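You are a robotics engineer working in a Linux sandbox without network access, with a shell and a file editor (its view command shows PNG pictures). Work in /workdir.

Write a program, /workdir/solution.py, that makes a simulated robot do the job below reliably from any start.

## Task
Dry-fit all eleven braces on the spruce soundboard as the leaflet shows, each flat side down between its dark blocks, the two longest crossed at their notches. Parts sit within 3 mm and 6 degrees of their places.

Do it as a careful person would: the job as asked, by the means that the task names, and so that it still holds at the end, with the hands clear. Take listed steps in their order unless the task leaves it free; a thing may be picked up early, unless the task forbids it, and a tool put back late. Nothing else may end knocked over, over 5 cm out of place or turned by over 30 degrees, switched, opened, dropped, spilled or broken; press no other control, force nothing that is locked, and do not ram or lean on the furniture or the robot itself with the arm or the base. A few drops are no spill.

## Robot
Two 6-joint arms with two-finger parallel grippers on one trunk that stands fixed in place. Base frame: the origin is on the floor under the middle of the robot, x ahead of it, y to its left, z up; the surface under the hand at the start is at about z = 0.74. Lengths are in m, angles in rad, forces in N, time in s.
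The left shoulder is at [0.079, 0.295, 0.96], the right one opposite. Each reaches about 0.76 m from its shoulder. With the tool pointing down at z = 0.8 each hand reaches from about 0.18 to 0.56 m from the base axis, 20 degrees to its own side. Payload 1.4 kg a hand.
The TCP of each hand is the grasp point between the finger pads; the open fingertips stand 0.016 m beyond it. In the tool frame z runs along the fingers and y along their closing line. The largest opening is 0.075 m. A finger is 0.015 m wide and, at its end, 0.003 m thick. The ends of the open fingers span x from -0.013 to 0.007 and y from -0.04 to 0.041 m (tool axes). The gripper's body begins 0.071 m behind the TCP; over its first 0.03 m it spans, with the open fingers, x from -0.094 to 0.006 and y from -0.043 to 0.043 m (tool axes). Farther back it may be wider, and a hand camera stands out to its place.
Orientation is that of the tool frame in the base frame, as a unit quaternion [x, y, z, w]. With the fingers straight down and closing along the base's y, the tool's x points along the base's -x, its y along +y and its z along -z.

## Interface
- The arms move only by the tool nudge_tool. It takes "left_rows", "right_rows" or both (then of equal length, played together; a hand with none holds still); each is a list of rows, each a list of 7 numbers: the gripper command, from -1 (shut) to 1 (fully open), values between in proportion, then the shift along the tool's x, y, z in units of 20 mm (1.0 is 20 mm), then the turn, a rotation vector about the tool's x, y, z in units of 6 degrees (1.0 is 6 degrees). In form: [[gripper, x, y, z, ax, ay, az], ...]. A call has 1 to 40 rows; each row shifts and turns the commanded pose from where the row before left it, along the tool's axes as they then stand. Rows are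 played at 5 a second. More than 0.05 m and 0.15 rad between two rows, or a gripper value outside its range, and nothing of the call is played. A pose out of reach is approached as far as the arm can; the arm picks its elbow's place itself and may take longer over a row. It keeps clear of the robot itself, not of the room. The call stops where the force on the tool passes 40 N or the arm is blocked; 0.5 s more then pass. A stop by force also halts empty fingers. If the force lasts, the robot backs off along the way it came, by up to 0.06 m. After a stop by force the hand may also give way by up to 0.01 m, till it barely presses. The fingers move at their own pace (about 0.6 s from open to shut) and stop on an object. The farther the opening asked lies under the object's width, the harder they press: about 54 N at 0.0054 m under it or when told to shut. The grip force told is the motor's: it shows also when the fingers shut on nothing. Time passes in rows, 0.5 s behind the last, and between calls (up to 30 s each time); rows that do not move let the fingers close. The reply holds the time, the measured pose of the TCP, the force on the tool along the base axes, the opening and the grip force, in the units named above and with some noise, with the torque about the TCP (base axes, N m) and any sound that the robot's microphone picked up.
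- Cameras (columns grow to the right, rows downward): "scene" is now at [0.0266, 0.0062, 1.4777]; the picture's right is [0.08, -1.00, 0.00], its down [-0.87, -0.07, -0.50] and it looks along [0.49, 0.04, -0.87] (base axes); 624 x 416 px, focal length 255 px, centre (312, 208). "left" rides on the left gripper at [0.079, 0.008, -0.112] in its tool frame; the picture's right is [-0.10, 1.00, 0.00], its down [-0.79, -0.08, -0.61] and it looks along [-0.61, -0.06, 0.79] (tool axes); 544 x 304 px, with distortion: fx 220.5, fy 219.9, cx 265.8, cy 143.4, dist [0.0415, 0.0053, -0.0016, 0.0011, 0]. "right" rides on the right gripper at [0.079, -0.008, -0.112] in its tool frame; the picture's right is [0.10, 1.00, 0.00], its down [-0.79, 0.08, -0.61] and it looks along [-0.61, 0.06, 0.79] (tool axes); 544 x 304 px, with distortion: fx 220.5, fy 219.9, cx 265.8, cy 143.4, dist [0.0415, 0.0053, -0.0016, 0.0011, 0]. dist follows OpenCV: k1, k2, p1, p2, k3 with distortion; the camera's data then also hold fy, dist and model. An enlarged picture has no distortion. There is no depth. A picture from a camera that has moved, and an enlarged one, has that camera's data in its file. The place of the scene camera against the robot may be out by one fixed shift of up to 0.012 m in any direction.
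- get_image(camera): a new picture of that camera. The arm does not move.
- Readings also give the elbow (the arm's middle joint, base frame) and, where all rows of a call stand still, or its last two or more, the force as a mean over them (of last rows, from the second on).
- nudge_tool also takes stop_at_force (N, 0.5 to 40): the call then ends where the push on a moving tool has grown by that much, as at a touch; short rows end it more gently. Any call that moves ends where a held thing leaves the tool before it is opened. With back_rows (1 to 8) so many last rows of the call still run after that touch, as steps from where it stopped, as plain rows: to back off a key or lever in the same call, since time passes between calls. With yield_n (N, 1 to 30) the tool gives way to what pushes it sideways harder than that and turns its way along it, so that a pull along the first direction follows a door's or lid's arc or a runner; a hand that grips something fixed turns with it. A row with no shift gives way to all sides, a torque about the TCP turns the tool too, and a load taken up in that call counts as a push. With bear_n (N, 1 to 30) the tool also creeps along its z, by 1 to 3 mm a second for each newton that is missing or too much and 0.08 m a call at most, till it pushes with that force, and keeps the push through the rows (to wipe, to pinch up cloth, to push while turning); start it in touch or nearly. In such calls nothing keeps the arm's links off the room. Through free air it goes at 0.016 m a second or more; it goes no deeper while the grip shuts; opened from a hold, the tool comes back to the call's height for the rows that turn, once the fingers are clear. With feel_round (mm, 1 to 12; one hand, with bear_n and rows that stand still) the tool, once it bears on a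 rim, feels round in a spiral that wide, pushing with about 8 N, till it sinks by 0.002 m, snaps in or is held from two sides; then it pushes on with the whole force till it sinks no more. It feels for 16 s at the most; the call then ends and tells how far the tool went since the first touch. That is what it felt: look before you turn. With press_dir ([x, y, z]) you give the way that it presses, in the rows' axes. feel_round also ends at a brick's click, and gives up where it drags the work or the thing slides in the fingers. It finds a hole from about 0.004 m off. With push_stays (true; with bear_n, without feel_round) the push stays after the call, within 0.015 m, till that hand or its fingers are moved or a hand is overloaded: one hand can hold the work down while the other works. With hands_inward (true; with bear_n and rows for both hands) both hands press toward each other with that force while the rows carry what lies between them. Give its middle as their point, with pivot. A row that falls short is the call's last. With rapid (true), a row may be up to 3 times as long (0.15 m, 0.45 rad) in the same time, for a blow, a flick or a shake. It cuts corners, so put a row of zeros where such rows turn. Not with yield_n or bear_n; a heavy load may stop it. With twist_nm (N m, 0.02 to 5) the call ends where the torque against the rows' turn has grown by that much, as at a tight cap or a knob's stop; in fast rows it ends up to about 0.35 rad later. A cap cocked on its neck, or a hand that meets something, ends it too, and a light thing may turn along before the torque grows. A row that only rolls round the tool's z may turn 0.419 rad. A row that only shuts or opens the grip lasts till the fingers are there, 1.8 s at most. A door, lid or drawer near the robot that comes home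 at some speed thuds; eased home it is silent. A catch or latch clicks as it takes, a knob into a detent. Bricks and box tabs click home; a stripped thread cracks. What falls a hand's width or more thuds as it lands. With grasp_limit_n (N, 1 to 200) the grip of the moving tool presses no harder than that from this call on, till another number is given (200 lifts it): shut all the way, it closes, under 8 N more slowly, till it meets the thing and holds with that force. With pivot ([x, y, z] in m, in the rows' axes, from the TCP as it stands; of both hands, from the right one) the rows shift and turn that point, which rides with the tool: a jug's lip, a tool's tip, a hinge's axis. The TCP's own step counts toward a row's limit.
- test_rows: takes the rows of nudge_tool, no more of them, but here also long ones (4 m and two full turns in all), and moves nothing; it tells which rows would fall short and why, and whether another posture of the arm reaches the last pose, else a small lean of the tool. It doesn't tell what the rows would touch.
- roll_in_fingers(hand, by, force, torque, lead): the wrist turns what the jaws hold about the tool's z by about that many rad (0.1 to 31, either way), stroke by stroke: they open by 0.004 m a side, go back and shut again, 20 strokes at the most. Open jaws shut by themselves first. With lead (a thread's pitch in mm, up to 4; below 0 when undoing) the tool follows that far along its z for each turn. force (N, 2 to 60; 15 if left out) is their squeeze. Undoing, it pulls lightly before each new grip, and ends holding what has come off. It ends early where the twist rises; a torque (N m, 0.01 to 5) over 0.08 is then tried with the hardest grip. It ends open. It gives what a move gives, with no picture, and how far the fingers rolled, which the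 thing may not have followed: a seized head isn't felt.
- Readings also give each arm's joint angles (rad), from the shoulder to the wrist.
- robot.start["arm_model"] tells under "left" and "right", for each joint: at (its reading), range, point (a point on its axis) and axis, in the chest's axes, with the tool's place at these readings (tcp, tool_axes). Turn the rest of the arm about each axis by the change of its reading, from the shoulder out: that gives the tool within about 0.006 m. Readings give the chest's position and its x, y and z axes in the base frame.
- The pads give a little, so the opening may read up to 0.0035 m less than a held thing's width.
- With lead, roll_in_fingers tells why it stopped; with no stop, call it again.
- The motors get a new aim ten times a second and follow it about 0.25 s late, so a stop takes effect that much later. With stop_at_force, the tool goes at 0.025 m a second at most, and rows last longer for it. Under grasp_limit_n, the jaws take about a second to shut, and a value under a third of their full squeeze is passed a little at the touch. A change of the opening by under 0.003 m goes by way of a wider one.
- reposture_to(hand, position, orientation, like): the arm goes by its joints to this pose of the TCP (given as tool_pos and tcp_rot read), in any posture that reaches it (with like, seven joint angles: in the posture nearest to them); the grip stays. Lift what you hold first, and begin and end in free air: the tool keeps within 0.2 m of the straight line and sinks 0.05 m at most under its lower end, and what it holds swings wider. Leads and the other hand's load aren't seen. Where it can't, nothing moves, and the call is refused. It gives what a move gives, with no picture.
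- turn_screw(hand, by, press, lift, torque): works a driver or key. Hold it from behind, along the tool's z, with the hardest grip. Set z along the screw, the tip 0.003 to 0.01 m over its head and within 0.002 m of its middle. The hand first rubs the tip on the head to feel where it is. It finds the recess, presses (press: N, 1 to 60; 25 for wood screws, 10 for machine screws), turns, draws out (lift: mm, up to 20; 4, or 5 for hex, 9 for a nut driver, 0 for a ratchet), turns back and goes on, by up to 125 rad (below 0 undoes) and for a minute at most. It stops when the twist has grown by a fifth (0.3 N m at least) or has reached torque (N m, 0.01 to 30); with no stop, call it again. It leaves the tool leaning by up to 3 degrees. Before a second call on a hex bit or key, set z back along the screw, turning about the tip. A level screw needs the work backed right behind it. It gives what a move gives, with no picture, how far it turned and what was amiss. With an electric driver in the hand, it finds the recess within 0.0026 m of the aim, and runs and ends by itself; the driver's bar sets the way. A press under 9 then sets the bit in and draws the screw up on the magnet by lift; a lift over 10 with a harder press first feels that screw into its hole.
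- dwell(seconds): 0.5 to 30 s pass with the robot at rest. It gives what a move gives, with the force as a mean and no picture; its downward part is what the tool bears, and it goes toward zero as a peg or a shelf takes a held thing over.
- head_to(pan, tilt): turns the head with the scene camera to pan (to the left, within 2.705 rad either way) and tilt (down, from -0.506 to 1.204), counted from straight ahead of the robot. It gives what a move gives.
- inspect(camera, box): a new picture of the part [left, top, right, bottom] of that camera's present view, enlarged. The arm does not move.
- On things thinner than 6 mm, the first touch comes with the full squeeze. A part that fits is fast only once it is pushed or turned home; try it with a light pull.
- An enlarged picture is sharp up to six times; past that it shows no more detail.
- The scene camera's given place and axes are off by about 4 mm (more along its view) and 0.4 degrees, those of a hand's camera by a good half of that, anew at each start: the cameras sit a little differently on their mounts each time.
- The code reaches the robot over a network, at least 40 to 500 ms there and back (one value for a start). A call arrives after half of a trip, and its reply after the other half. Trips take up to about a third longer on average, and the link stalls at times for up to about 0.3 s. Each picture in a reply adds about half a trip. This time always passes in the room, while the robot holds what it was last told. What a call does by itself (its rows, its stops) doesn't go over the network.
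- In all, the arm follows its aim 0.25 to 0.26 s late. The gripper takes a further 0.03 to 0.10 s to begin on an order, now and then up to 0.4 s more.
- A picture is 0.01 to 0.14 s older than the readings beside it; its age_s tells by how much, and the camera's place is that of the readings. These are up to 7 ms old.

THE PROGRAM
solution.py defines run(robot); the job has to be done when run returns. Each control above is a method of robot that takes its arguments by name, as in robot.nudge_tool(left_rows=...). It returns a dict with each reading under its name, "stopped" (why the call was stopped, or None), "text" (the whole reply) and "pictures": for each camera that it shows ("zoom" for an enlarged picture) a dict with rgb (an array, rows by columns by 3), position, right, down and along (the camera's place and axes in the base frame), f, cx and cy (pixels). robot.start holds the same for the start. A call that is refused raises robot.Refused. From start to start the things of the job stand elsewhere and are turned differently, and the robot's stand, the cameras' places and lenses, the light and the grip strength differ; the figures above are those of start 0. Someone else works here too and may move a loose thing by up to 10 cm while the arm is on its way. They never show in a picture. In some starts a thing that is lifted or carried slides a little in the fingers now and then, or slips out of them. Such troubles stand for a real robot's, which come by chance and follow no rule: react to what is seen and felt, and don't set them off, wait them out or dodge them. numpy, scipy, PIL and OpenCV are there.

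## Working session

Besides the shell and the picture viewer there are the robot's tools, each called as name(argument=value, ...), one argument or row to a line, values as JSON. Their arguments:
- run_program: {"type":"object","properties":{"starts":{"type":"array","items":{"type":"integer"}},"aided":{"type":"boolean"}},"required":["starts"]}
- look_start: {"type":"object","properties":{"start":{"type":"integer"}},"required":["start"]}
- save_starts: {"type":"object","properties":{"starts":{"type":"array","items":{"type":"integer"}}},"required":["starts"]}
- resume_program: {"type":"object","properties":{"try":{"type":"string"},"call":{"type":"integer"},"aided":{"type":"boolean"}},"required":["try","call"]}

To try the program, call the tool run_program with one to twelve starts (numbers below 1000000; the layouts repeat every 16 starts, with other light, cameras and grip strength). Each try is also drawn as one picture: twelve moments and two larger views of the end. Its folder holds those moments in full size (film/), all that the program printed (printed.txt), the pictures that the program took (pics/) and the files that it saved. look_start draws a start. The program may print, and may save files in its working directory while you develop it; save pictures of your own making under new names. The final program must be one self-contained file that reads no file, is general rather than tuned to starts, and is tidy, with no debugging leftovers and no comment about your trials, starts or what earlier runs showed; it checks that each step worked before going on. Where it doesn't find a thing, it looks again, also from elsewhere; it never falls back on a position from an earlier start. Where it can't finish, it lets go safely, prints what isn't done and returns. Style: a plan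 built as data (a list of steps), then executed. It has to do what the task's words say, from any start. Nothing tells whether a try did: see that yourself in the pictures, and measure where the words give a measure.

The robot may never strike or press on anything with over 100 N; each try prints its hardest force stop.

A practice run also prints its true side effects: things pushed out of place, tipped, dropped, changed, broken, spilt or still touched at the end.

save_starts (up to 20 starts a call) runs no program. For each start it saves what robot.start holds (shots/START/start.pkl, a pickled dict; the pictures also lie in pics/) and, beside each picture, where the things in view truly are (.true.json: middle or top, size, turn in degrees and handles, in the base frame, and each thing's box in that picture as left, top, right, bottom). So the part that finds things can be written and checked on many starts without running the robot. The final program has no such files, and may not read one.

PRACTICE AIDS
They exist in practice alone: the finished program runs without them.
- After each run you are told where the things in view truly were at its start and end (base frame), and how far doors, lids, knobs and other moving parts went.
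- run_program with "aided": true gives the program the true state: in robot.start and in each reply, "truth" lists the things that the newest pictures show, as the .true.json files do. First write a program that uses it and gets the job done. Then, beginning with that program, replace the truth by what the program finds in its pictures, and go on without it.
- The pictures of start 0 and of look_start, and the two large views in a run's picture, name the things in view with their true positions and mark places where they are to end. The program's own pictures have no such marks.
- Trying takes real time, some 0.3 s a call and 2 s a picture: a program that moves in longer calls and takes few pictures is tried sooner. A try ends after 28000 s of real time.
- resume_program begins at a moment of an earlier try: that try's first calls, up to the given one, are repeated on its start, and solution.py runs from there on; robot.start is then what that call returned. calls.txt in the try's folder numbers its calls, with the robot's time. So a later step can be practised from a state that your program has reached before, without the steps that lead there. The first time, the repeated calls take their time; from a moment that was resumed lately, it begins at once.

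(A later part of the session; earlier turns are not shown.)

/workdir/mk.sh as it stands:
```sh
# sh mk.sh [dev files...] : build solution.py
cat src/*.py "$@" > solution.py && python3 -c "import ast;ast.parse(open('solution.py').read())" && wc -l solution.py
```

```bash
cd /workdir && cat src/e_arm.py
```

```text
# ---------------------------------------------------------------- the arms

class Setback(Exception):
    """A step did not go as planned; the job goes on from a fresh look at the table."""


class Rethink(Setback):
    """A closer look has overtaken the plan; the job goes on from what that look has shown."""


class Link:
    """The line to the robot, with its latest readings."""

    def __init__(self, robot):
        self.robot, self.readings, self.first_pictures = robot, dict(robot.start), robot.start["pictures"]

    def call(self, control, **arguments):
        try:
            reply = getattr(self.robot, control)(**arguments)
        except self.robot.Refused as refusal:
            raise Setback(f"{control} was refused: {refusal}") from refusal
        self.readings.update(reply)
        return reply


def camera_pose(picture):
    return pose(orthonormal(np.column_stack([picture["right"], picture["down"], picture["along"]])),
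                picture["position"])


class ArmModel:
    """Where a hand truly is for given readings, learnt from its camera's views of the soundboard.

    Its numbers, six to a row: the shoulder's pose error; for each joint its offset, its sag under load,
    its lag behind the command and its play under load; and the camera's pose error on its mount.
    """
    USUAL = np.array([[0, 0, 0, 0, -14, 0], [0, 0, 0, 0, 0, 0], [0, 0.8, 0, 5.2, 9.7, 0],
                      [-4, -0.7, 0, -0.5, -1.4, -0.9], [0, 0, 0, 1.5, 0, 3], [0, 0, 0, 0, 0, 0]]).ravel() * 1e-3
    SPREAD = np.array([[12, 10, 8, 6, 8, 10], [10, 10, 10, 40, 40, 50], [0.1, 0.4, 0.7, 1, 2, 5],
                       [1.5, 1, 1, 1, 1, 1], [0.1, 0.1, 0.1, 2, 2, 2], [2.5, 2.5, 4, 5, 4, 4]]).ravel() * 1e-3
    SCATTER = np.array([0.4, 0.4, 0.4, 1.5, 1.5, 1.5]) * 1e-3
    PLANNING, WORKING, PASSING = (0.07, 4 * MM), (0.025, MM), (0.02, -15 * MM)  # Least joint room and stretch left.

    def __init__(self, hand, mount):
        self.hand, self.told_mount = hand, mount
        self.shoulder = pose(None, SHOULDER_AT * [1, SIDE[hand], 1])
        self.forget()

    def forget(self):
        self.samples, self.covariance = [], np.diag(self.SPREAD ** 2)
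        self.adopt(self.USUAL)

    def adopt(self, numbers):
        self.numbers = numbers
        self.base = self.shoulder @ motion(numbers[:6]) @ inv(self.shoulder)
        self.per_joint = numbers[6:30].reshape(4, 6)
        self.mount = self.told_mount @ motion(numbers[30:])

    def causes(self, q, lead):
        torques = gravity_torques(*arm_frames(self.hand, q))
        return np.array([np.ones(6), torques, np.tanh(lead / 0.004), np.tanh(torques / 0.03)])

    def true_joints(self, q, lead=np.zeros(6)):
        return q + (self.per_joint * self.causes(q, lead)).sum(0)

    def tool(self, q, lead=np.zeros(6)):
        return self.base @ forward(self.hand, self.true_joints(q, lead))

    def joints_for(self, T):
        """The joint readings at which the tool truly has the pose T."""
        q = wanted = inverse(self.hand, inv(self.base) @ T)[0]
        for _ in range(2):
            q = q + wanted - self.true_joints(q)
        return q

    def strain(self, poses, margins=PLANNING):
        """For true tool poses: 0 where the arm is at ease, more near its limits, infinite beyond them."""
        q, stretch = inverse(self.hand, inv(self.base) @ poses)
        room = joint_room(q - self.per_joint[0])
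        strain = np.clip(1 - room / 0.3, 0, 1) ** 2 + np.clip(1 - stretch / 0.025, 0, 1) ** 2
        room = np.min([room, 4 * off_trunk(poses), 1.3 + SIDE[self.hand] * q[..., 0], 2.67 - q[..., 2]], 0)
        return np.where((room > margins[0]) & (stretch > margins[1]), strain, np.inf)

    def camera(self, q, lead):
        """The camera's pose, and how it changes (in its own axes) with each of the model's numbers."""
        T, joints, axes = arm_frames(self.hand, self.true_joints(q, lead))
        C = T @ self.mount

        def twists(points, directions):
            return np.hstack([np.cross(directions, C[:3, 3] - points) @ C[:3, :3], directions @ C[:3, :3]]).T

        shifts = np.vstack([C[:3, :3].T, np.zeros((3, 3))])
        columns = [shifts, twists(self.shoulder[:3, 3], np.eye(3))]
        columns += [twists(joints, axes) * cause for cause in self.causes(q, lead)] + [np.eye(6)]
        return self.base @ C, np.hstack(columns)

    def doubt(self, q, lead):
        """The spread of the camera's predicted pose."""
        J = self.camera(q, lead)[1]
        return np.sqrt(np.diag(J @ self.covariance @ J.T) + self.SCATTER ** 2)

    def learn(self, q, lead, seen, covariance):
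        self.samples.append((q, lead, seen, np.linalg.inv(covariance + np.diag(self.SCATTER ** 2))))
        for _ in range(3):
            H, g = np.diag(self.SPREAD ** -2), (self.USUAL - self.numbers) / self.SPREAD ** 2
            for q, lead, seen, weight in self.samples:
                C, J = self.camera(q, lead)
                miss = offset(C, seen)
                weight = weight / math.sqrt(1 + (miss @ weight @ miss / 30))
                H, g = H + J.T @ weight @ J, g + J.T @ weight @ miss
            self.covariance = np.linalg.inv(H)
            self.adopt(self.numbers + self.covariance @ g)


class Arm:
    """One arm, moved by true poses of its tool."""
    ROW_UNITS = np.array([0.02] * 3 + [6 * DEG] * 3)
    SHAKE = np.array([0.45, 1.3, -1.3, 1.0, 0.8, 0.8])  # How a tremor that frees the joints is shared among them.
    TREMOR = 0.013
    MOST_URGE = np.array([0.008, 0.028, 0.016, 0.016, 0.012, 0.01])
    STIFFNESS = np.array([80, 80, 80, 10, 10, 10])  # N m per rad.
    WIDEST = 0.075
    CRUISE_Z = 0.80
    SQUEEZE = 25

    def __init__(self, link, hand):
        self.link, self.hand, side = link, hand, SIDE[hand]
        self.model = ArmModel(hand, inv(self.as_read()) @ camera_pose(link.first_pictures[hand]))
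        self.command, self.random = self.as_read(), np.random.default_rng(0)
        self.urge = np.zeros(6)  # What is added to the joints' commands against friction and weight.
        self.opening = self.WIDEST
        self.drift = np.eye(4)  # What the latest look adds to the model.
        self.load = self.hold = None  # The brace in the fingers, and its pose in the tool's axes.
        self.parking = pose(tool_turn(-0.3 * side, 0.8, -0.1 * side), (0.18, 0.57 * side, 0.94))

    def sense(self, name):
        return self.link.readings[f"{self.hand}_{name}"]

    def as_read(self):
        return pose(Rotation.from_quat(self.sense("tcp_rot")).as_matrix(), self.sense("tool_pos"))

    def state(self):
        """The joint readings, and how far the command is ahead of them."""
        q = inverse(self.hand, self.as_read())[0]
        return q, inverse(self.hand, self.command)[0] - q

    @property
    def T(self):
        return self.drift @ self.model.tool(*self.state())

    @property
    def aim(self):
        return self.drift @ self.model.tool(inverse(self.hand, self.command)[0] - self.urge)

    def joints_for(self, T):
        return self.model.joints_for(inv(self.drift) @ T)

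    def solids(self):
        hand = [apply(self.T, solid) for solid in HAND_SOLIDS + finger_solids(self.sense("finger_gap"))]
        limbs = limb_solids(self.hand, self.model.true_joints(*self.state()))
        return hand + [apply(self.model.base, solid) for solid in limbs]

    def load_solids(self):
        return [apply(self.T @ self.hold, solid) for solid in self.load.shape.solids] if self.load else []

    def limbs_at(self, T):
        """Points all over the arm, without its hand, when the tool has the pose T."""
        return apply(self.model.base, filled(limb_solids(self.hand, inverse(self.hand, inv(self.model.base) @ T)[0])))

    def bulk(self):
        """Points all over the hand and its load, in the tool's axes."""
        points = [filled(HAND_SOLIDS), *finger_solids(max(self.opening, 0.015))]
        if self.load is not None:
            points.append(apply(self.hold, np.vstack([self.load.shape.corners, self.load.shape.middles])))
        return np.vstack(points)

    def lifted(self, T):
        """The pose T, raised to where hand and load are clear of the work, even if the load should tilt a little."""
        overhang = np.linalg.norm(apply(self.hold, self.load.shape.ends), axis=1).max() if self.load else 0
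        return shifted(T, max(self.CRUISE_Z + 0.2 * overhang - apply(T, self.bulk())[:, 2].min(), 0) * EZ)

    def trust(self, camera):
        """Goes by the pose in which a look has found the hand's camera."""
        self.drift = camera.T @ inv(self.model.tool(*self.state()) @ self.model.mount)

    def anchor(self):
        """In free air: makes the pose that the robot holds as its command the one that is reckoned with here."""
        q = inverse(self.hand, self.command)[0]
        self.link.call("reposture_to", hand=self.hand, position=self.command[:3, 3].tolist(),
                       orientation=Rotation.from_matrix(self.command[:3, :3]).as_quat().tolist(),
                       like=[float(angle) for angle in joints_as_read(self.hand, q)])

    def play(self, joint_rows, **options):
        """Plays one row for each set of joint angles, or more where the step is too long for one."""
        joint_rows = np.clip(joint_rows, JOINT_LOW + 0.01, JOINT_HIGH - 0.01)
        stops = [self.command] + [forward(self.hand, q) for q in joint_rows]
        stops = [T for a, b in zip(stops, stops[1:]) for T in self.line(a, b, 0.036)]
        for first in range(0, len(stops), 40):
            rows, reached = [], self.command
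            for T in stops[first:first + 40]:
                row = np.round(offset(reached, T) / self.ROW_UNITS, 2)
                reached = reached @ motion(row * self.ROW_UNITS)
                rows.append([round(2 * self.opening / self.WIDEST - 1, 2), *row.tolist()])
            reply = self.link.call("nudge_tool", **{self.hand + "_rows": rows}, **options)
            if reply["stopped"] or "out of reach" in reply["text"]:
                self.command, self.urge = self.as_read(), np.zeros(6)
                raise Setback(reply["stopped"] or f"a pose was out of the {self.hand} arm's reach")
            self.command = reached

    def set_opening(self, opening):
        self.opening = float(opening)
        self.play([inverse(self.hand, self.command)[0]] * 5, grasp_limit_n=self.SQUEEZE)

    def relax(self):
        """Stops pressing on whatever the tool touches."""
        self.urge = np.zeros(6)
        self.play([self.state()[0]])

    def grips(self, width):
        """Whether the shut fingers hold something of that width."""
        return max(width - 4 * MM, 1.5 * MM) < self.sense("finger_gap") < width + 1.5 * MM

    def has_lost_load(self):
        return self.load is not None and (self.sense("finger_gap") < 1.5 * MM or self.opening > 0)

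    def line(self, start, goal, pace):
        """Poses along the straight way, pace (m) apart."""
        change = offset(start, goal)
        count = int(max(np.linalg.norm(change[:3]) / pace, np.linalg.norm(change[3:]) / (4 * pace))) + 1
        return [between(start, goal, (i + 1) / count) for i in range(count)]

    def follow(self, poses, tremor=0.0, more_urge=0.0):
        """Goes through poses. A tremor (rad) keeps the joints from sticking, so that they follow closely."""
        swings = np.outer(tremor * (-1.0) ** np.arange(len(poses)), self.SHAKE)
        self.play(np.array([self.joints_for(T) for T in poses]) + self.urge + more_urge + swings)

    def glide(self, goal, pace=0.015):
        self.follow(self.line(self.aim, goal, pace))

    def creep(self, goal, pace=MM, force=np.zeros(3), point=FINGERTIP):
        """Goes straight and slowly, under a slight tremor, while a point of the tool comes to push with a force."""
        T, joints, axes = arm_frames(self.hand, self.joints_for(goal))
        urge = np.cross(axes, apply(T, point) - joints) @ force / self.STIFFNESS
        start, count = self.aim, max(len(self.line(self.aim, goal, pace)), 4)
        parts = np.r_[np.linspace(0, 1, count + 1)[1:], np.ones(7)]
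        self.follow([between(start, goal, part) for part in parts],
                    self.TREMOR * np.r_[np.ones(count + 3), 0.75, 0.5, 0.25, 0], np.outer(parts, urge - self.urge))
        self.urge = urge

    def settle(self, goal):
        """Comes to rest on a pose in free air, under a tremor that dies away."""
        poses, self.urge = self.line(self.aim, goal, 0.01), np.zeros(6)
        self.follow(poses + [goal] * 16, np.r_[np.zeros(len(poses)), np.linspace(0.028, 0.006, 15), 0])

    def home_in(self, goal, within=0.8 * MM):
        """In free air: works off what the joints' friction has left of the way to a pose."""
        points = np.vstack([FINGERTIP] + ([apply(self.hold, self.load.shape.ends)] if self.load else []))
        for _ in range(8):
            miss = np.abs((apply(self.T, points) - apply(goal, points)) * [1, 1, 0.65]).max()
            if miss < within:
                return
            lag = self.joints_for(goal) - self.joints_for(self.T)
            self.urge = np.clip(self.urge + 0.8 * lag, -self.MOST_URGE, self.MOST_URGE)
            self.follow([goal] * 4, np.array([0.006, 0.005, 0.003, 0]))
            within *= 1.08
        if miss > 3 * MM:
            raise Setback(f"something holds up the {self.hand} hand")

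    def swing(self, start, goal, detour):
        """Poses of a level swing about the shoulder from start to goal, with a detour of the joints on the way."""
        q0, q1 = (inverse(self.hand, T)[0] for T in (start, goal))
        tilts = [pose(rot(-(q[0] + q[5]) * EZ) @ T[:3, :3]) for q, T in ((q0, start), (q1, goal))]
        bulk, poses = self.bulk(), []
        lows = [apply(T, bulk)[:, 2].min() for T in (start, goal)]
        for part in np.linspace(0, 1, int((np.abs(q1 - q0) + 3 * np.abs(detour)) @ [10, 8, 8, 3, 3, 6]) + 2):
            q, out = q0 + part * (q1 - q0), min(1.0, 2 * math.sin(math.pi * part))
            R = rot((q[0] + q[5]) * EZ) @ between(*tilts, part)[:3, :3]
            T = pose(R, apply(forward(self.hand, q), WRIST_IN_TOOL) - R @ WRIST_IN_TOOL)
            T = forward(self.hand, inverse(self.hand, T)[0] + out * detour)
            short = np.interp(part, (0, 1), lows) - apply(T, bulk)[:, 2].min()
            poses.append(shifted(T, (max(short, 0) if detour.any() else short) * EZ))
        return [start] + poses[1:-1] + [goal]

    def travel(self, goal, ground, other=None):
        """Goes up, across and down to a pose, clear of what stands on the table and of the other arm, if given."""
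        self.drift = np.eye(4)
        start, end, bulk = self.lifted(self.aim), self.lifted(goal), self.bulk()
        neighbour = other and cKDTree(np.vstack([apply(other.T, other.bulk()), other.limbs_at(other.T)]))

        def is_clear(poses):
            points = apply_each(poses, bulk)
            clear = self.model.strain(poses, ArmModel.PASSING) < np.inf
            clear &= (points[..., 2] > ground.at(points) + 0.01).all(1)
            if neighbour:
                clear &= neighbour.query(points, distance_upper_bound=0.02)[0].min(1) > 0.015
            return clear[1:-1].all()

        for size in np.linspace(0, 1, 400):
            across = self.swing(start, end, self.random.normal(size=6) * math.sqrt(size) * (0, 0.5, 0.5, 0.4, 0.3, 0.6))
            if is_clear(np.array(across)):
                stops, self.urge = [self.aim] + across + [goal], np.zeros(6)
                paces = [0.01] + [0.02 if self.load else 0.03] * (len(across) - 1) + [0.012]
                self.follow([T for a, b, pace in zip(stops, stops[1:], paces) for T in self.line(a, b, pace)])
                return
        raise Setback(f"no clear way for the {self.hand} arm")

    def rise(self):
        """Goes straight up, slowly at first, till hand and load are clear."""
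        start, self.urge = self.aim, np.zeros(6)
        top = self.lifted(start)
        if top[2, 3] > start[2, 3] + 0.02:
            self.follow(self.line(start, shifted(start, 0.022 * EZ), 2 * MM), self.TREMOR)
        self.glide(top, 8 * MM)

    def park(self, ground):
        """Goes out of the other arm's way and of the scene camera's view, to where its camera sees the soundboard."""
        if distance(self.T, self.lifted(self.parking), 1.0) > 0.1:
            self.opening = 0.0 if self.load else 0.03
            self.travel(self.lifted(self.parking), ground)
            self.anchor()


# ---------------------------------------------------------------- the cameras

class Eyes:
    """Takes pictures and marks in them what the robot itself hides."""
    TABLE = box((0.17, -0.76, TABLE_Z), (0.9, 0.76, TABLE_Z))

    def __init__(self, link, arms, bench):
        self.link, self.arms, self.bench = link, arms, bench
        self.wide = None

    def turn_head(self, pan, tilt):
        self.link.call("head_to", pan=pan, tilt=tilt)
        self.wide = self.link.call("get_image", camera="scene")["pictures"]["scene"]

    def enlarged(self, camera, corners):
        return self.link.call("inspect", camera=camera, box=np.ravel(corners).tolist())["pictures"]["zoom"]

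    def stitched(self, points, f):
        """A scene picture with the focal length f that covers the points, put together from enlarged parts."""
        X = apply(inv(camera_pose(self.wide)), points)
        centre, size = np.array([self.wide["cx"], self.wide["cy"]]), np.array(self.wide["rgb"].shape[1::-1])
        zoom, overlap = f / self.wide["f"], 8
        pixels, whole = np.clip(self.wide["f"] * X[:, :2] / X[:, 2:] + centre, 0, size) * zoom, np.floor(size * zoom)
        low, high = pixels.min(0), pixels.max(0)
        counts = np.maximum(np.ceil((high - low) / size - 0.2), 1).astype(int)
        span = np.minimum(counts * (size - overlap) + overlap, whole).astype(int)
        origin = np.round(np.clip((low + high - span) / 2, 0, whole - span))
        rgb, centre = np.zeros((span[1], span[0], 3), np.uint8), centre * zoom - origin
        for x in np.round(np.linspace(0, span[0] - size[0], counts[0])):
            for y in np.round(np.linspace(0, span[1] - size[1], counts[1])):
                corner = origin + [x, y]
                part = self.enlarged("scene", np.array([corner, corner + size]) / zoom)
                scale = f / part["f"]
                shift = centre - 0.5 - scale * (np.array([part["cx"], part["cy"]]) - 0.5)
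                cv2.warpAffine(part["rgb"], np.column_stack([scale * np.eye(2), shift]), tuple(span.tolist()), rgb,
                               cv2.INTER_LINEAR, cv2.BORDER_TRANSPARENT)
        return dict(part, rgb=rgb, f=f, cx=centre[0], cy=centre[1])

    def scene(self, points=TABLE, f=1200.0):
        picture = self.stitched(points, f)
        told = Body(camera_pose(picture))
        if self.bench.scene_error is None:
            view = View(picture, Body(np.eye(4), [4 * MM, 4 * MM, 8 * MM, 0.007, 0.007, 0.007], told))
        else:
            view = View(picture, Body(self.bench.scene_error, parent=told))
        view.hidden = view.paint([solid for arm in self.arms.values() for solid in arm.solids()], 3)
        return view

    def hand(self, arm, points=None):
        """A view from an arm's own camera, once it is at rest: the whole, or enlarged round the points."""
        plain = self.link.first_pictures[arm.hand]
        span = size = np.array(plain["rgb"].shape[1::-1], float)
        low = np.zeros(2)
        if points is not None:
            X = apply(inv(arm.T @ arm.model.mount), points)
            lens = np.array([[plain["f"], 0, plain["cx"]], [0, plain["f"], plain["cy"]], [0, 0, 1]], float)
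            pixels = cv2.projectPoints(X, np.zeros(3), np.zeros(3), lens, np.array(plain["dist"], float))[0][:, 0]
            span = size * np.clip(1.1 * (np.ptp(pixels, axis=0) / size).max(), 1 / 5.5, 1)
            low = np.clip((pixels.min(0) + pixels.max(0) - span) / 2, 0, size - span)
        for _ in range(6):
            before, picture = arm.as_read(), self.enlarged(arm.hand, [low, low + span])
            self.link.call("dwell", seconds=0.5)
            if distance(before, arm.as_read(), 0.1) < MM:
                break
        view = View(picture, Body(arm.T @ arm.model.mount, 2 * arm.model.doubt(*arm.state())))
        own = [apply(arm.T, solid) for solid in finger_solids(arm.sense("finger_gap")) + [PALM]]
        view.hidden = view.paint(own, 3 if points is None else 7 * view.f / plain["f"])
        view.hidden |= view.paint(self.arms[OTHER[arm.hand]].solids(), 3)
        return view
```

```bash
cd /workdir && awk 'length>120' src/*.py | wc -l; timeout 500 python3 dev/t9.py 5 | tail -20; sh mk.sh dev/hooks.py; df -h . | tail -1; du -sh runs
```

```text
0
5 16s 0:L+0/0 1:R+0/0>L+9/27 2:R+3/14>L+3/0 3:L+0/0 4:R-10/48 5:R-16/14 6:NUDGE[ 53.   0.   0.] tilt57>(22.8)NUDGE[ 53.   0.   0.] tilt55>(22.8)NUDGE[ 43.    3.5   0. ] tilt57>(17.7)NUDGE[-43.   -3.5   0. ] tilt51>(13.6) 7:L-0/44 8:L+3/14 9:R+7/44 10:L+7/14
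2489 solution.py
/dev/vda        252G  3.1G   79G   4% /
1.5G	runs
```

run_program(
  starts=[117,133,49,18,38,43,47,55,76,65,50,59],
)

```text
start 117: the program ran to its end; ended at 1956 s after 953 calls; force stops 0; side effects: none; picture: runs/026_start117/film.png
truly, at the start (base frame, m): long cross brace middle [0.5, 0.389, 0.758], turned 0.0 degrees; thick shoulder bar middle [0.39, 0.534, 0.748], turned -9.0 degrees; short finger brace middle [0.373, 0.437, 0.756], turned -178.0 degrees; short tone bar middle [0.766, 0.442, 0.746], turned -77.0 degrees; long finger brace middle [0.478, 0.472, 0.756], turned 22.0 degrees; long finger brace middle [0.388, 0.485, 0.756], turned 0.0 degrees; short cross brace middle [0.505, -0.198, 0.758], turned 2.0 degrees; long tone bar middle [0.694, -0.244, 0.755], turned -20.0 degrees; short finger brace middle [0.394, -0.228, 0.756], turned 175.0 degrees; medium tone bar middle [0.434, -0.366, 0.753], turned -66.0 degrees; flat neck graft middle [0.572, -0.334, 0.75], turned 171.0 degrees; grey brace board middle [0.5, 0.437, 0.747], turned -90.0 degrees; black brace board middle [0.507, -0.246, 0.747], turned -88.0 degrees
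truly, at the end (base frame, m): long cross brace middle [0.48, 0.082, 0.768], turned -135.0 degrees; thick shoulder bar middle [0.505, 0.248, 0.768], turned 0.0 degrees; short finger brace middle [0.401, 0.043, 0.766], turned 135.0 degrees; short tone bar middle [0.523, -0.086, 0.766], turned 8.0 degrees; long finger brace middle [0.43, 0.084, 0.766], turned -45.0 degrees; long finger brace middle [0.579, 0.083, 0.766], turned 45.0 degrees; short cross brace middle [0.524, 0.088, 0.768], turned -45.0 degrees; long tone bar middle [0.496, -0.014, 0.767], turned 8.0 degrees; medium tone bar middle [0.524, -0.051, 0.767], turned 8.0 degrees; flat neck graft middle [0.506, 0.288, 0.764], turned 0.0 degrees; grey brace board middle [0.5, 0.437, 0.747], turned -90.0 degrees
setback: the fingers did not get hold of the short finger brace
setback: the fingers did not get hold of the short finger brace
All eleven braces sit between their blocks.
end 1952.4 real 1627 cpu 118

start 133: the program ran to its end; ended at 1941 s after 896 calls; force stops 0; side effects: none; picture: runs/026_start133/film.png
truly, at the start (base frame, m): long cross brace middle [0.5, 0.389, 0.758], turned 0.0 degrees; thick shoulder bar middle [0.39, 0.534, 0.748], turned -9.0 degrees; short finger brace middle [0.373, 0.437, 0.756], turned -178.0 degrees; short tone bar middle [0.765, 0.442, 0.746], turned -77.0 degrees; long finger brace middle [0.478, 0.472, 0.756], turned 22.0 degrees; long finger brace middle [0.388, 0.485, 0.756], turned 0.0 degrees; short cross brace middle [0.505, -0.198, 0.758], turned 2.0 degrees; long tone bar middle [0.695, -0.244, 0.755], turned -20.0 degrees; short finger brace middle [0.394, -0.228, 0.756], turned 175.0 degrees; medium tone bar middle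 [0.434, -0.366, 0.753], turned -66.0 degrees; flat neck graft middle [0.573, -0.334, 0.75], turned 171.0 degrees; grey brace board middle [0.5, 0.437, 0.747], turned -90.0 degrees; black brace board middle [0.507, -0.246, 0.747], turned -88.0 degrees
truly, at the end (base frame, m): long cross brace middle [0.479, 0.082, 0.768], turned -135.0 degrees; thick shoulder bar middle [0.505, 0.248, 0.768], turned 0.0 degrees; short finger brace middle [0.401, 0.044, 0.766], turned 135.0 degrees; short tone bar middle [0.524, -0.086, 0.766], turned -172.0 degrees; long finger brace middle [0.43, 0.083, 0.766], turned -45.0 degrees; long finger brace middle [0.579, 0.083, 0.766], turned 45.0 degrees; short cross brace middle [0.524, 0.088, 0.768], turned -45.0 degrees; long tone bar middle [0.496, -0.013, 0.767], turned 8.0 degrees; short finger brace middle [0.608, 0.044, 0.766], turned -135.0 degrees; medium tone bar middle [0.526, -0.05, 0.767], turned 8.0 degrees; flat neck graft middle [0.505, 0.288, 0.764], turned 0.0 degrees; grey brace board middle [0.5, 0.437, 0.747], turned -90.0 degrees
setback: the flat neck graft lies otherwise than it seemed
setback: the flat neck graft lies otherwise than it seemed
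setback: the flat neck graft does not lie where it was
All eleven braces sit between their blocks.
end 1935.1 real 1579 cpu 109

start 49: the program ran to its end; ended at 1369 s after 772 calls; force stops 0; side effects: none; picture: runs/026_start49/film.png
truly, at the start (base frame, m): long cross brace middle [0.456, 0.33, 0.758], turned 4.0 degrees; thick shoulder bar middle [0.504, 0.382, 0.758], turned 4.0 degrees; short finger brace middle [0.338, 0.369, 0.756], turned 4.0 degrees; short tone bar middle [0.479, 0.482, 0.752], turned 151.0 degrees; long finger brace middle [0.439, 0.425, 0.756], turned 4.0 degrees; long finger brace middle [0.333, 0.437, 0.756], turned 72.0 degrees; short cross brace middle [0.439, -0.219, 0.758], turned 0.0 degrees; long tone bar middle [0.435, -0.429, 0.747], turned -29.0 degrees; short finger brace middle [0.394, -0.274, 0.756], turned 76.0 degrees; medium tone bar middle [0.495, -0.317, 0.757], turned -24.0 degrees; flat neck graft middle [0.317, -0.351, 0.753], turned 84.0 degrees; grey brace board middle [0.452, 0.378, 0.747], turned -86.0 degrees; black brace board middle [0.439, -0.267, 0.747], turned -90.0 degrees
truly, at the end (base frame, m): long cross brace middle [0.429, 0.032, 0.768], turned -135.0 degrees; thick shoulder bar middle [0.455, 0.198, 0.768], turned 0.0 degrees; short finger brace middle [0.351, -0.006, 0.766], turned -45.0 degrees; short tone bar middle [0.474, -0.136, 0.766], turned -172.0 degrees; long finger brace middle [0.381, 0.033, 0.766], turned -45.0 degrees; long finger brace middle [0.53, 0.033, 0.766], turned -135.0 degrees; short cross brace middle [0.474, 0.038, 0.768], turned -45.0 degrees; long tone bar middle [0.448, -0.063, 0.767], turned 8.0 degrees; short finger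 brace middle [0.559, -0.007, 0.766], turned 45.0 degrees; medium tone bar middle [0.476, -0.1, 0.767], turned 8.0 degrees; flat neck graft middle [0.456, 0.238, 0.764], turned -180.0 degrees; grey brace board middle [0.452, 0.378, 0.747], turned -86.0 degrees
All eleven braces sit between their blocks.
end 1367.7 real 1248 cpu 84

start 18: the program ran to its end; ended at 1427 s after 825 calls; force stops 0; side effects: none; picture: runs/026_start18/film.png
truly, at the start (base frame, m): long cross brace middle [0.454, 0.246, 0.758], turned -5.0 degrees; thick shoulder bar middle [0.396, 0.384, 0.748], turned -7.0 degrees; short finger brace middle [0.344, 0.304, 0.756], turned -5.0 degrees; short tone bar middle [0.579, 0.332, 0.756], turned -8.0 degrees; long finger brace middle [0.453, 0.343, 0.756], turned -5.0 degrees; long finger brace middle [0.351, 0.352, 0.756], turned -5.0 degrees; short cross brace middle [0.499, -0.331, 0.758], turned -1.0 degrees; long tone bar middle [0.386, -0.534, 0.747], turned -132.0 degrees; short finger brace middle [0.393, -0.377, 0.756], turned -1.0 degrees; medium tone bar middle [0.568, -0.504, 0.747], turned 7.0 degrees; flat neck graft middle [0.519, -0.408, 0.754], turned 164.0 degrees; grey brace board middle [0.459, 0.294, 0.747], turned -95.0 degrees; spruce soundboard middle [0.455, -0.05, 0.752], turned -90.0 degrees; black brace board middle [0.498, -0.379, 0.747], turned -91.0 degrees
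truly, at the end (base frame, m): long cross brace middle [0.429, -0.068, 0.768], turned -135.0 degrees; thick shoulder bar middle [0.455, 0.099, 0.768], turned 0.0 degrees; short finger brace middle [0.351, -0.106, 0.766], turned -45.0 degrees; short tone bar middle [0.474, -0.236, 0.766], turned -172.0 degrees; long finger brace middle [0.379, -0.066, 0.766], turned -45.0 degrees; long finger brace middle [0.529, -0.067, 0.766], turned -135.0 degrees; short cross brace middle [0.474, -0.062, 0.768], turned -45.0 degrees; long tone bar middle [0.448, -0.163, 0.767], turned -172.0 degrees; short finger brace middle [0.558, -0.106, 0.766], turned 45.0 degrees; medium tone bar middle [0.475, -0.2, 0.767], turned 8.0 degrees; flat neck graft middle [0.454, 0.138, 0.764], turned -180.0 degrees; black brace board middle [0.498, -0.379, 0.747], turned -91.0 degrees; grey brace board middle [0.459, 0.293, 0.747], turned -95.0 degrees
setback: something holds up the left hand
All eleven braces sit between their blocks.
end 1425.4 real 1282 cpu 88

start 38: the program ran to its end; ended at 1357 s after 749 calls; force stops 0; side effects: none; picture: runs/026_start38/film.png
truly, at the start (base frame, m): long cross brace middle [0.452, 0.378, 0.758], turned 0.0 degrees; thick shoulder bar middle [0.487, 0.575, 0.748], turned 3.0 degrees; short finger brace middle [0.338, 0.426, 0.756], turned 0.0 degrees; short tone bar middle [0.55, 0.491, 0.756], turned 112.0 degrees; long finger brace middle [0.434, 0.455, 0.756], turned -175.0 degrees; long finger brace middle [0.341, 0.474, 0.756], turned 0.0 degrees; short cross brace middle [0.473, -0.177, 0.758], turned 4.0 degrees; long tone bar middle [0.538, -0.221, 0.757], turned 4.0 degrees; short finger brace middle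 [0.371, -0.232, 0.756], turned 4.0 degrees; medium tone bar middle [0.347, -0.327, 0.754], turned -131.0 degrees; flat neck graft middle [0.454, -0.349, 0.75], turned 96.0 degrees; spruce soundboard middle [0.455, 0.1, 0.752], turned -90.0 degrees; grey brace board middle [0.453, 0.426, 0.747], turned -90.0 degrees; black brace board middle [0.476, -0.225, 0.747], turned -86.0 degrees; blue patch lead middle [0.588, -0.65, 0.743]
truly, at the end (base frame, m): long cross brace middle [0.429, 0.082, 0.768], turned -135.0 degrees; thick shoulder bar middle [0.454, 0.248, 0.768], turned 0.0 degrees; short finger brace middle [0.351, 0.043, 0.766], turned -45.0 degrees; short tone bar middle [0.474, -0.085, 0.766], turned -172.0 degrees; long finger brace middle [0.529, 0.084, 0.766], turned -135.0 degrees; long finger brace middle [0.38, 0.084, 0.766], turned -45.0 degrees; short cross brace middle [0.474, 0.089, 0.768], turned -45.0 degrees; long tone bar middle [0.447, -0.013, 0.767], turned 8.0 degrees; short finger brace middle [0.558, 0.043, 0.766], turned 45.0 degrees; medium tone bar middle [0.476, -0.05, 0.767], turned -172.0 degrees; flat neck graft middle [0.455, 0.288, 0.764], turned 180.0 degrees; grey brace board middle [0.452, 0.426, 0.747], turned -90.0 degrees
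All eleven braces sit between their blocks.
end 1355.4 real 1197 cpu 81

start 43: the program ran to its end; ended at 1985 s after 901 calls; force stops 0; side effects: none; picture: runs/026_start43/film.png
truly, at the start (base frame, m): long cross brace middle [0.495, 0.175, 0.758], turned -1.0 degrees; thick shoulder bar middle [0.478, 0.378, 0.748], turned -168.0 degrees; short finger brace middle [0.381, 0.225, 0.756], turned -1.0 degrees; short tone bar middle [0.432, 0.319, 0.746], turned -10.0 degrees; long finger brace middle [0.487, 0.271, 0.756], turned -1.0 degrees; long finger brace middle [0.385, 0.273, 0.756], turned -1.0 degrees; short cross brace middle [0.485, -0.38, 0.758], turned -169.0 degrees; long tone bar middle [0.685, -0.441, 0.747], turned -89.0 degrees; short finger brace middle [0.372, -0.437, 0.756], turned -6.0 degrees; medium tone bar middle [0.547, -0.546, 0.753], turned 48.0 degrees; flat neck graft middle [0.429, -0.635, 0.744], turned -73.0 degrees; black brace board middle [0.5, -0.437, 0.747], turned -90.0 degrees; grey brace board middle [0.496, 0.223, 0.747], turned -91.0 degrees; spruce soundboard middle [0.505, -0.1, 0.752], turned -90.0 degrees
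truly, at the end (base frame, m): long cross brace middle [0.48, -0.118, 0.768], turned -135.0 degrees; thick shoulder bar middle [0.504, 0.048, 0.768], turned -180.0 degrees; short finger brace middle [0.401, -0.155, 0.766], turned -45.0 degrees; short tone bar middle [0.525, -0.286, 0.766], turned -172.0 degrees; long finger brace middle [0.43, -0.116, 0.766], turned -45.0 degrees; long finger brace middle [0.579, -0.117, 0.766], turned -135.0 degrees; short cross brace middle [0.524, -0.112, 0.768], turned -45.0 degrees; long tone bar middle [0.496, -0.213, 0.767], turned 8.0 degrees; short finger brace middle [0.609, -0.157, 0.766], turned 45.0 degrees; medium tone bar middle [0.525, -0.25, 0.767], turned 8.0 degrees; flat neck graft middle [0.504, 0.088, 0.764], turned 0.0 degrees; black brace board middle [0.5, -0.437, 0.747], turned -90.0 degrees
setback: the long finger brace needs a new grip
All eleven braces sit between their blocks.
end 1979.0 real 1650 cpu 109

start 47: the program ran to its end; ended at 1480 s after 796 calls; force stops 0; side effects: none; picture: runs/026_start47/film.png
truly, at the start (base frame, m): long cross brace middle [0.401, 0.284, 0.758], turned -6.0 degrees; thick shoulder bar middle [0.458, 0.326, 0.758], turned -6.0 degrees; short finger brace middle [0.292, 0.344, 0.756], turned -6.0 degrees; short tone bar middle [0.49, 0.423, 0.753], turned 102.0 degrees; long finger brace middle [0.401, 0.38, 0.756], turned -6.0 degrees; long finger brace middle [0.315, 0.4, 0.756], turned -155.0 degrees; short cross brace middle [0.396, -0.281, 0.758], turned 4.0 degrees; long tone bar middle [0.546, -0.339, 0.757], turned -174.0 degrees; short finger brace middle [0.373, -0.334, 0.756], turned 111.0 degrees; medium tone bar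 middle [0.486, -0.428, 0.754], turned -118.0 degrees; flat neck graft middle [0.343, -0.453, 0.744], turned -3.0 degrees; black brace board middle [0.399, -0.329, 0.747], turned -86.0 degrees; spruce soundboard middle [0.405, 0.0, 0.752], turned -90.0 degrees; grey brace board middle [0.406, 0.331, 0.747], turned -96.0 degrees
truly, at the end (base frame, m): long cross brace middle [0.38, -0.018, 0.768], turned -135.0 degrees; thick shoulder bar middle [0.405, 0.148, 0.768], turned 0.0 degrees; short finger brace middle [0.302, -0.056, 0.766], turned -45.0 degrees; short tone bar middle [0.425, -0.186, 0.766], turned 8.0 degrees; long finger brace middle [0.48, -0.016, 0.766], turned -135.0 degrees; long finger brace middle [0.33, -0.015, 0.766], turned 135.0 degrees; short cross brace middle [0.424, -0.012, 0.768], turned -45.0 degrees; long tone bar middle [0.397, -0.113, 0.767], turned -172.0 degrees; short finger brace middle [0.508, -0.057, 0.766], turned -135.0 degrees; medium tone bar middle [0.425, -0.15, 0.767], turned 8.0 degrees; flat neck graft middle [0.406, 0.188, 0.764], turned -180.0 degrees; grey brace board middle [0.406, 0.331, 0.747], turned -96.0 degrees; black brace board middle [0.399, -0.329, 0.747], turned -86.0 degrees; blue patch lead middle [0.538, -0.75, 0.743]
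setback: the medium tone bar lies otherwise than it seemed
All eleven braces sit between their blocks.
end 1477.9 real 1323 cpu 108

start 55: the program ran to its end; ended at 1714 s after 922 calls; force stops 0; side effects: none; picture: runs/026_start55/film.png
truly, at the start (base frame, m): long cross brace middle [0.5, 0.342, 0.758], turned 10.0 degrees; thick shoulder bar middle [0.543, 0.399, 0.758], turned 10.0 degrees; short finger brace middle [0.378, 0.37, 0.756], turned 10.0 degrees; short tone bar middle [0.647, 0.491, 0.746], turned -57.0 degrees; long finger brace middle [0.488, 0.415, 0.753], turned 22.0 degrees; long finger brace middle [0.373, 0.418, 0.756], turned 10.0 degrees; short cross brace middle [0.483, -0.225, 0.758], turned -3.0 degrees; long tone bar middle [0.542, -0.276, 0.757], turned -3.0 degrees; short finger brace middle [0.375, -0.268, 0.756], turned -3.0 degrees; medium tone bar middle [0.391, -0.419, 0.747], turned 137.0 degrees; flat neck graft middle [0.556, -0.444, 0.744], turned 63.0 degrees; spruce soundboard middle [0.505, 0.05, 0.752], turned -90.0 degrees; black brace board middle [0.48, -0.273, 0.747], turned -93.0 degrees; grey brace board middle [0.492, 0.39, 0.747], turned -80.0 degrees
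truly, at the end (base frame, m): long cross brace middle [0.48, 0.032, 0.768], turned -135.0 degrees; thick shoulder bar middle [0.505, 0.198, 0.768], turned 0.0 degrees; short finger brace middle [0.402, -0.007, 0.766], turned -45.0 degrees; short tone bar middle [0.524, -0.136, 0.766], turned 8.0 degrees; long finger brace middle [0.43, 0.035, 0.766], turned -45.0 degrees; long finger brace middle [0.579, 0.034, 0.766], turned -135.0 degrees; short cross brace middle [0.524, 0.039, 0.768], turned -45.0 degrees; long tone bar middle [0.497, -0.063, 0.767], turned 8.0 degrees; short finger brace middle [0.61, -0.006, 0.766], turned 45.0 degrees; medium tone bar middle [0.525, -0.1, 0.767], turned -172.0 degrees; flat neck graft middle [0.505, 0.239, 0.764], turned -180.0 degrees; grey brace board middle [0.492, 0.389, 0.747], turned -80.0 degrees
setback: the flat neck graft does not lie where it was
All eleven braces sit between their blocks.
end 1713.0 real 1477 cpu 122

start 76: the program ran to its end; ended at 2242 s after 964 calls; force stops 0; side effects: none; picture: runs/026_start76/film.png
truly, at the start (base frame, m): long cross brace middle [0.486, 0.238, 0.758], turned 0.0 degrees; thick shoulder bar middle [0.378, 0.201, 0.746], turned 0.0 degrees; short finger brace middle [0.371, 0.285, 0.756], turned 0.0 degrees; short tone bar middle [0.39, 0.395, 0.746], turned -18.0 degrees; long finger brace middle [0.476, 0.334, 0.756], turned 0.0 degrees; long finger brace middle [0.374, 0.333, 0.756], turned 0.0 degrees; short cross brace middle [0.531, -0.358, 0.758], turned -5.0 degrees; long tone bar middle [0.588, -0.412, 0.757], turned -5.0 degrees; short finger brace middle [0.422, -0.396, 0.756], turned -5.0 degrees; medium tone bar middle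 [0.367, -0.487, 0.743], turned 135.0 degrees; flat neck graft middle [0.399, -0.305, 0.744], turned -179.0 degrees; spruce soundboard middle [0.505, -0.05, 0.752], turned -90.0 degrees; grey brace board middle [0.486, 0.286, 0.747], turned -90.0 degrees; black brace board middle [0.526, -0.406, 0.747], turned -95.0 degrees
truly, at the end (base frame, m): long cross brace middle [0.48, -0.068, 0.768], turned -135.0 degrees; thick shoulder bar middle [0.506, 0.098, 0.768], turned 180.0 degrees; short finger brace middle [0.4, -0.106, 0.766], turned -45.0 degrees; short tone bar middle [0.525, -0.236, 0.766], turned -172.0 degrees; long finger brace middle [0.579, -0.067, 0.766], turned -135.0 degrees; long finger brace middle [0.43, -0.066, 0.766], turned -45.0 degrees; short cross brace middle [0.524, -0.062, 0.768], turned -45.0 degrees; long tone bar middle [0.496, -0.163, 0.767], turned 8.0 degrees; short finger brace middle [0.608, -0.107, 0.766], turned 44.0 degrees; medium tone bar middle [0.525, -0.2, 0.767], turned -172.0 degrees; flat neck graft middle [0.504, 0.138, 0.764], turned 0.0 degrees; black brace board middle [0.526, -0.406, 0.747], turned -95.0 degrees
All eleven braces sit between their blocks.
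end 2235.3 real 1810 cpu 114

start 65: the program ran to its end; ended at 1497 s after 777 calls; force stops 0; side effects: none; picture: runs/026_start65/film.png
truly, at the start (base frame, m): long cross brace middle [0.456, 0.33, 0.758], turned 4.0 degrees; thick shoulder bar middle [0.504, 0.382, 0.758], turned 4.0 degrees; short finger brace middle [0.338, 0.37, 0.756], turned 4.0 degrees; short tone bar middle [0.479, 0.482, 0.752], turned 151.0 degrees; long finger brace middle [0.439, 0.425, 0.756], turned 4.0 degrees; long finger brace middle [0.333, 0.437, 0.756], turned 72.0 degrees; short cross brace middle [0.439, -0.218, 0.758], turned 0.0 degrees; long tone bar middle [0.435, -0.429, 0.747], turned -29.0 degrees; short finger brace middle [0.394, -0.274, 0.756], turned 76.0 degrees; medium tone bar middle [0.495, -0.317, 0.757], turned -24.0 degrees; flat neck graft middle [0.317, -0.351, 0.753], turned 84.0 degrees; spruce soundboard middle [0.455, 0.05, 0.752], turned -90.0 degrees; black brace board middle [0.439, -0.266, 0.747], turned -90.0 degrees; grey brace board middle [0.452, 0.378, 0.747], turned -86.0 degrees
truly, at the end (base frame, m): long cross brace middle [0.43, 0.032, 0.768], turned -135.0 degrees; thick shoulder bar middle [0.455, 0.198, 0.768], turned 0.0 degrees; short finger brace middle [0.352, -0.007, 0.766], turned -45.0 degrees; short tone bar middle [0.474, -0.136, 0.766], turned -172.0 degrees; long finger brace middle [0.381, 0.033, 0.766], turned -45.0 degrees; long finger brace middle [0.529, 0.034, 0.766], turned -135.0 degrees; short cross brace middle [0.474, 0.039, 0.768], turned -45.0 degrees; long tone bar middle [0.448, -0.063, 0.767], turned 8.0 degrees; short finger brace middle [0.558, -0.007, 0.766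], turned 45.0 degrees; medium tone bar middle [0.475, -0.1, 0.767], turned 8.0 degrees; flat neck graft middle [0.455, 0.238, 0.764], turned -180.0 degrees; grey brace board middle [0.452, 0.378, 0.747], turned -86.0 degrees; black brace board middle [0.439, -0.265, 0.747], turned -90.0 degrees
setback: the short tone bar lies otherwise than it seemed
All eleven braces sit between their blocks.
end 1493.8 real 1300 cpu 91

start 50: the program ran to its end; ended at 1476 s after 827 calls; force stops 0; side effects: none; picture: runs/026_start50/film.png
truly, at the start (base frame, m): long cross brace middle [0.454, 0.246, 0.758], turned -5.0 degrees; thick shoulder bar middle [0.396, 0.384, 0.748], turned -7.0 degrees; short finger brace middle [0.344, 0.304, 0.756], turned -5.0 degrees; short tone bar middle [0.58, 0.332, 0.756], turned -8.0 degrees; long finger brace middle [0.453, 0.343, 0.756], turned -5.0 degrees; long finger brace middle [0.352, 0.352, 0.756], turned -5.0 degrees; short cross brace middle [0.499, -0.331, 0.758], turned -1.0 degrees; long tone bar middle [0.386, -0.534, 0.747], turned -132.0 degrees; short finger brace middle [0.393, -0.377, 0.756], turned -1.0 degrees; medium tone bar middle [0.568, -0.504, 0.747], turned 7.0 degrees; flat neck graft middle [0.518, -0.408, 0.754], turned 164.0 degrees; spruce soundboard middle [0.455, -0.05, 0.752], turned -90.0 degrees; black brace board middle [0.498, -0.379, 0.747], turned -91.0 degrees; grey brace board middle [0.459, 0.294, 0.747], turned -95.0 degrees
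truly, at the end (base frame, m): long cross brace middle [0.43, -0.068, 0.768], turned -135.0 degrees; thick shoulder bar middle [0.455, 0.098, 0.768], turned 0.0 degrees; short finger brace middle [0.351, -0.106, 0.766], turned -45.0 degrees; short tone bar middle [0.475, -0.236, 0.766], turned -172.0 degrees; long finger brace middle [0.38, -0.065, 0.766], turned -45.0 degrees; long finger brace middle [0.53, -0.066, 0.766], turned -135.0 degrees; short cross brace middle [0.474, -0.062, 0.768], turned -45.0 degrees; long tone bar middle [0.447, -0.163, 0.767], turned -172.0 degrees; short finger brace middle [0.559, -0.107, 0.766], turned 45.0 degrees; medium tone bar middle [0.475, -0.2, 0.767], turned 8.0 degrees; flat neck graft middle [0.454, 0.138, 0.764], turned 180.0 degrees; black brace board middle [0.498, -0.379, 0.747], turned -91.0 degrees; grey brace board middle [0.459, 0.294, 0.747], turned -95.0 degrees
All eleven braces sit between their blocks.
end 1474.9 real 1307 cpu 92

start 59: the program ran to its end; ended at 1674 s after 855 calls; force stops 0; side effects: none; picture: runs/026_start59/film.png
truly, at the start (base frame, m): long cross brace middle [0.495, 0.175, 0.758], turned -1.0 degrees; thick shoulder bar middle [0.478, 0.378, 0.748], turned -168.0 degrees; short finger brace middle [0.381, 0.225, 0.756], turned -1.0 degrees; short tone bar middle [0.432, 0.319, 0.746], turned -10.0 degrees; long finger brace middle [0.487, 0.271, 0.756], turned -1.0 degrees; long finger brace middle [0.385, 0.273, 0.756], turned -1.0 degrees; short cross brace middle [0.485, -0.38, 0.758], turned -169.0 degrees; long tone bar middle [0.685, -0.441, 0.747], turned -89.0 degrees; short finger brace middle [0.372, -0.437, 0.756], turned -6.0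 degrees; medium tone bar middle [0.547, -0.546, 0.753], turned 48.0 degrees; flat neck graft middle [0.429, -0.635, 0.744], turned -73.0 degrees; grey brace board middle [0.496, 0.223, 0.747], turned -91.0 degrees; spruce soundboard middle [0.505, -0.1, 0.752], turned -90.0 degrees; black brace board middle [0.5, -0.437, 0.747], turned -90.0 degrees
truly, at the end (base frame, m): long cross brace middle [0.479, -0.118, 0.768], turned -135.0 degrees; thick shoulder bar middle [0.504, 0.048, 0.768], turned 180.0 degrees; short finger brace middle [0.401, -0.156, 0.766], turned -45.0 degrees; short tone bar middle [0.524, -0.286, 0.766], turned -172.0 degrees; long finger brace middle [0.579, -0.117, 0.766], turned -135.0 degrees; long finger brace middle [0.43, -0.116, 0.766], turned -45.0 degrees; short cross brace middle [0.524, -0.112, 0.768], turned -45.0 degrees; long tone bar middle [0.497, -0.213, 0.767], turned 8.0 degrees; short finger brace middle [0.608, -0.157, 0.766], turned 45.0 degrees; medium tone bar middle [0.526, -0.25, 0.767], turned -172.0 degrees; flat neck graft middle [0.506, 0.088, 0.764], turned 0.0 degrees; black brace board middle [0.5, -0.437, 0.747], turned -90.0 degrees
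setback: the chosen grip on the medium tone bar does not fit
All eleven braces sit between their blocks.
end 1671.2 real 1451 cpu 103
```

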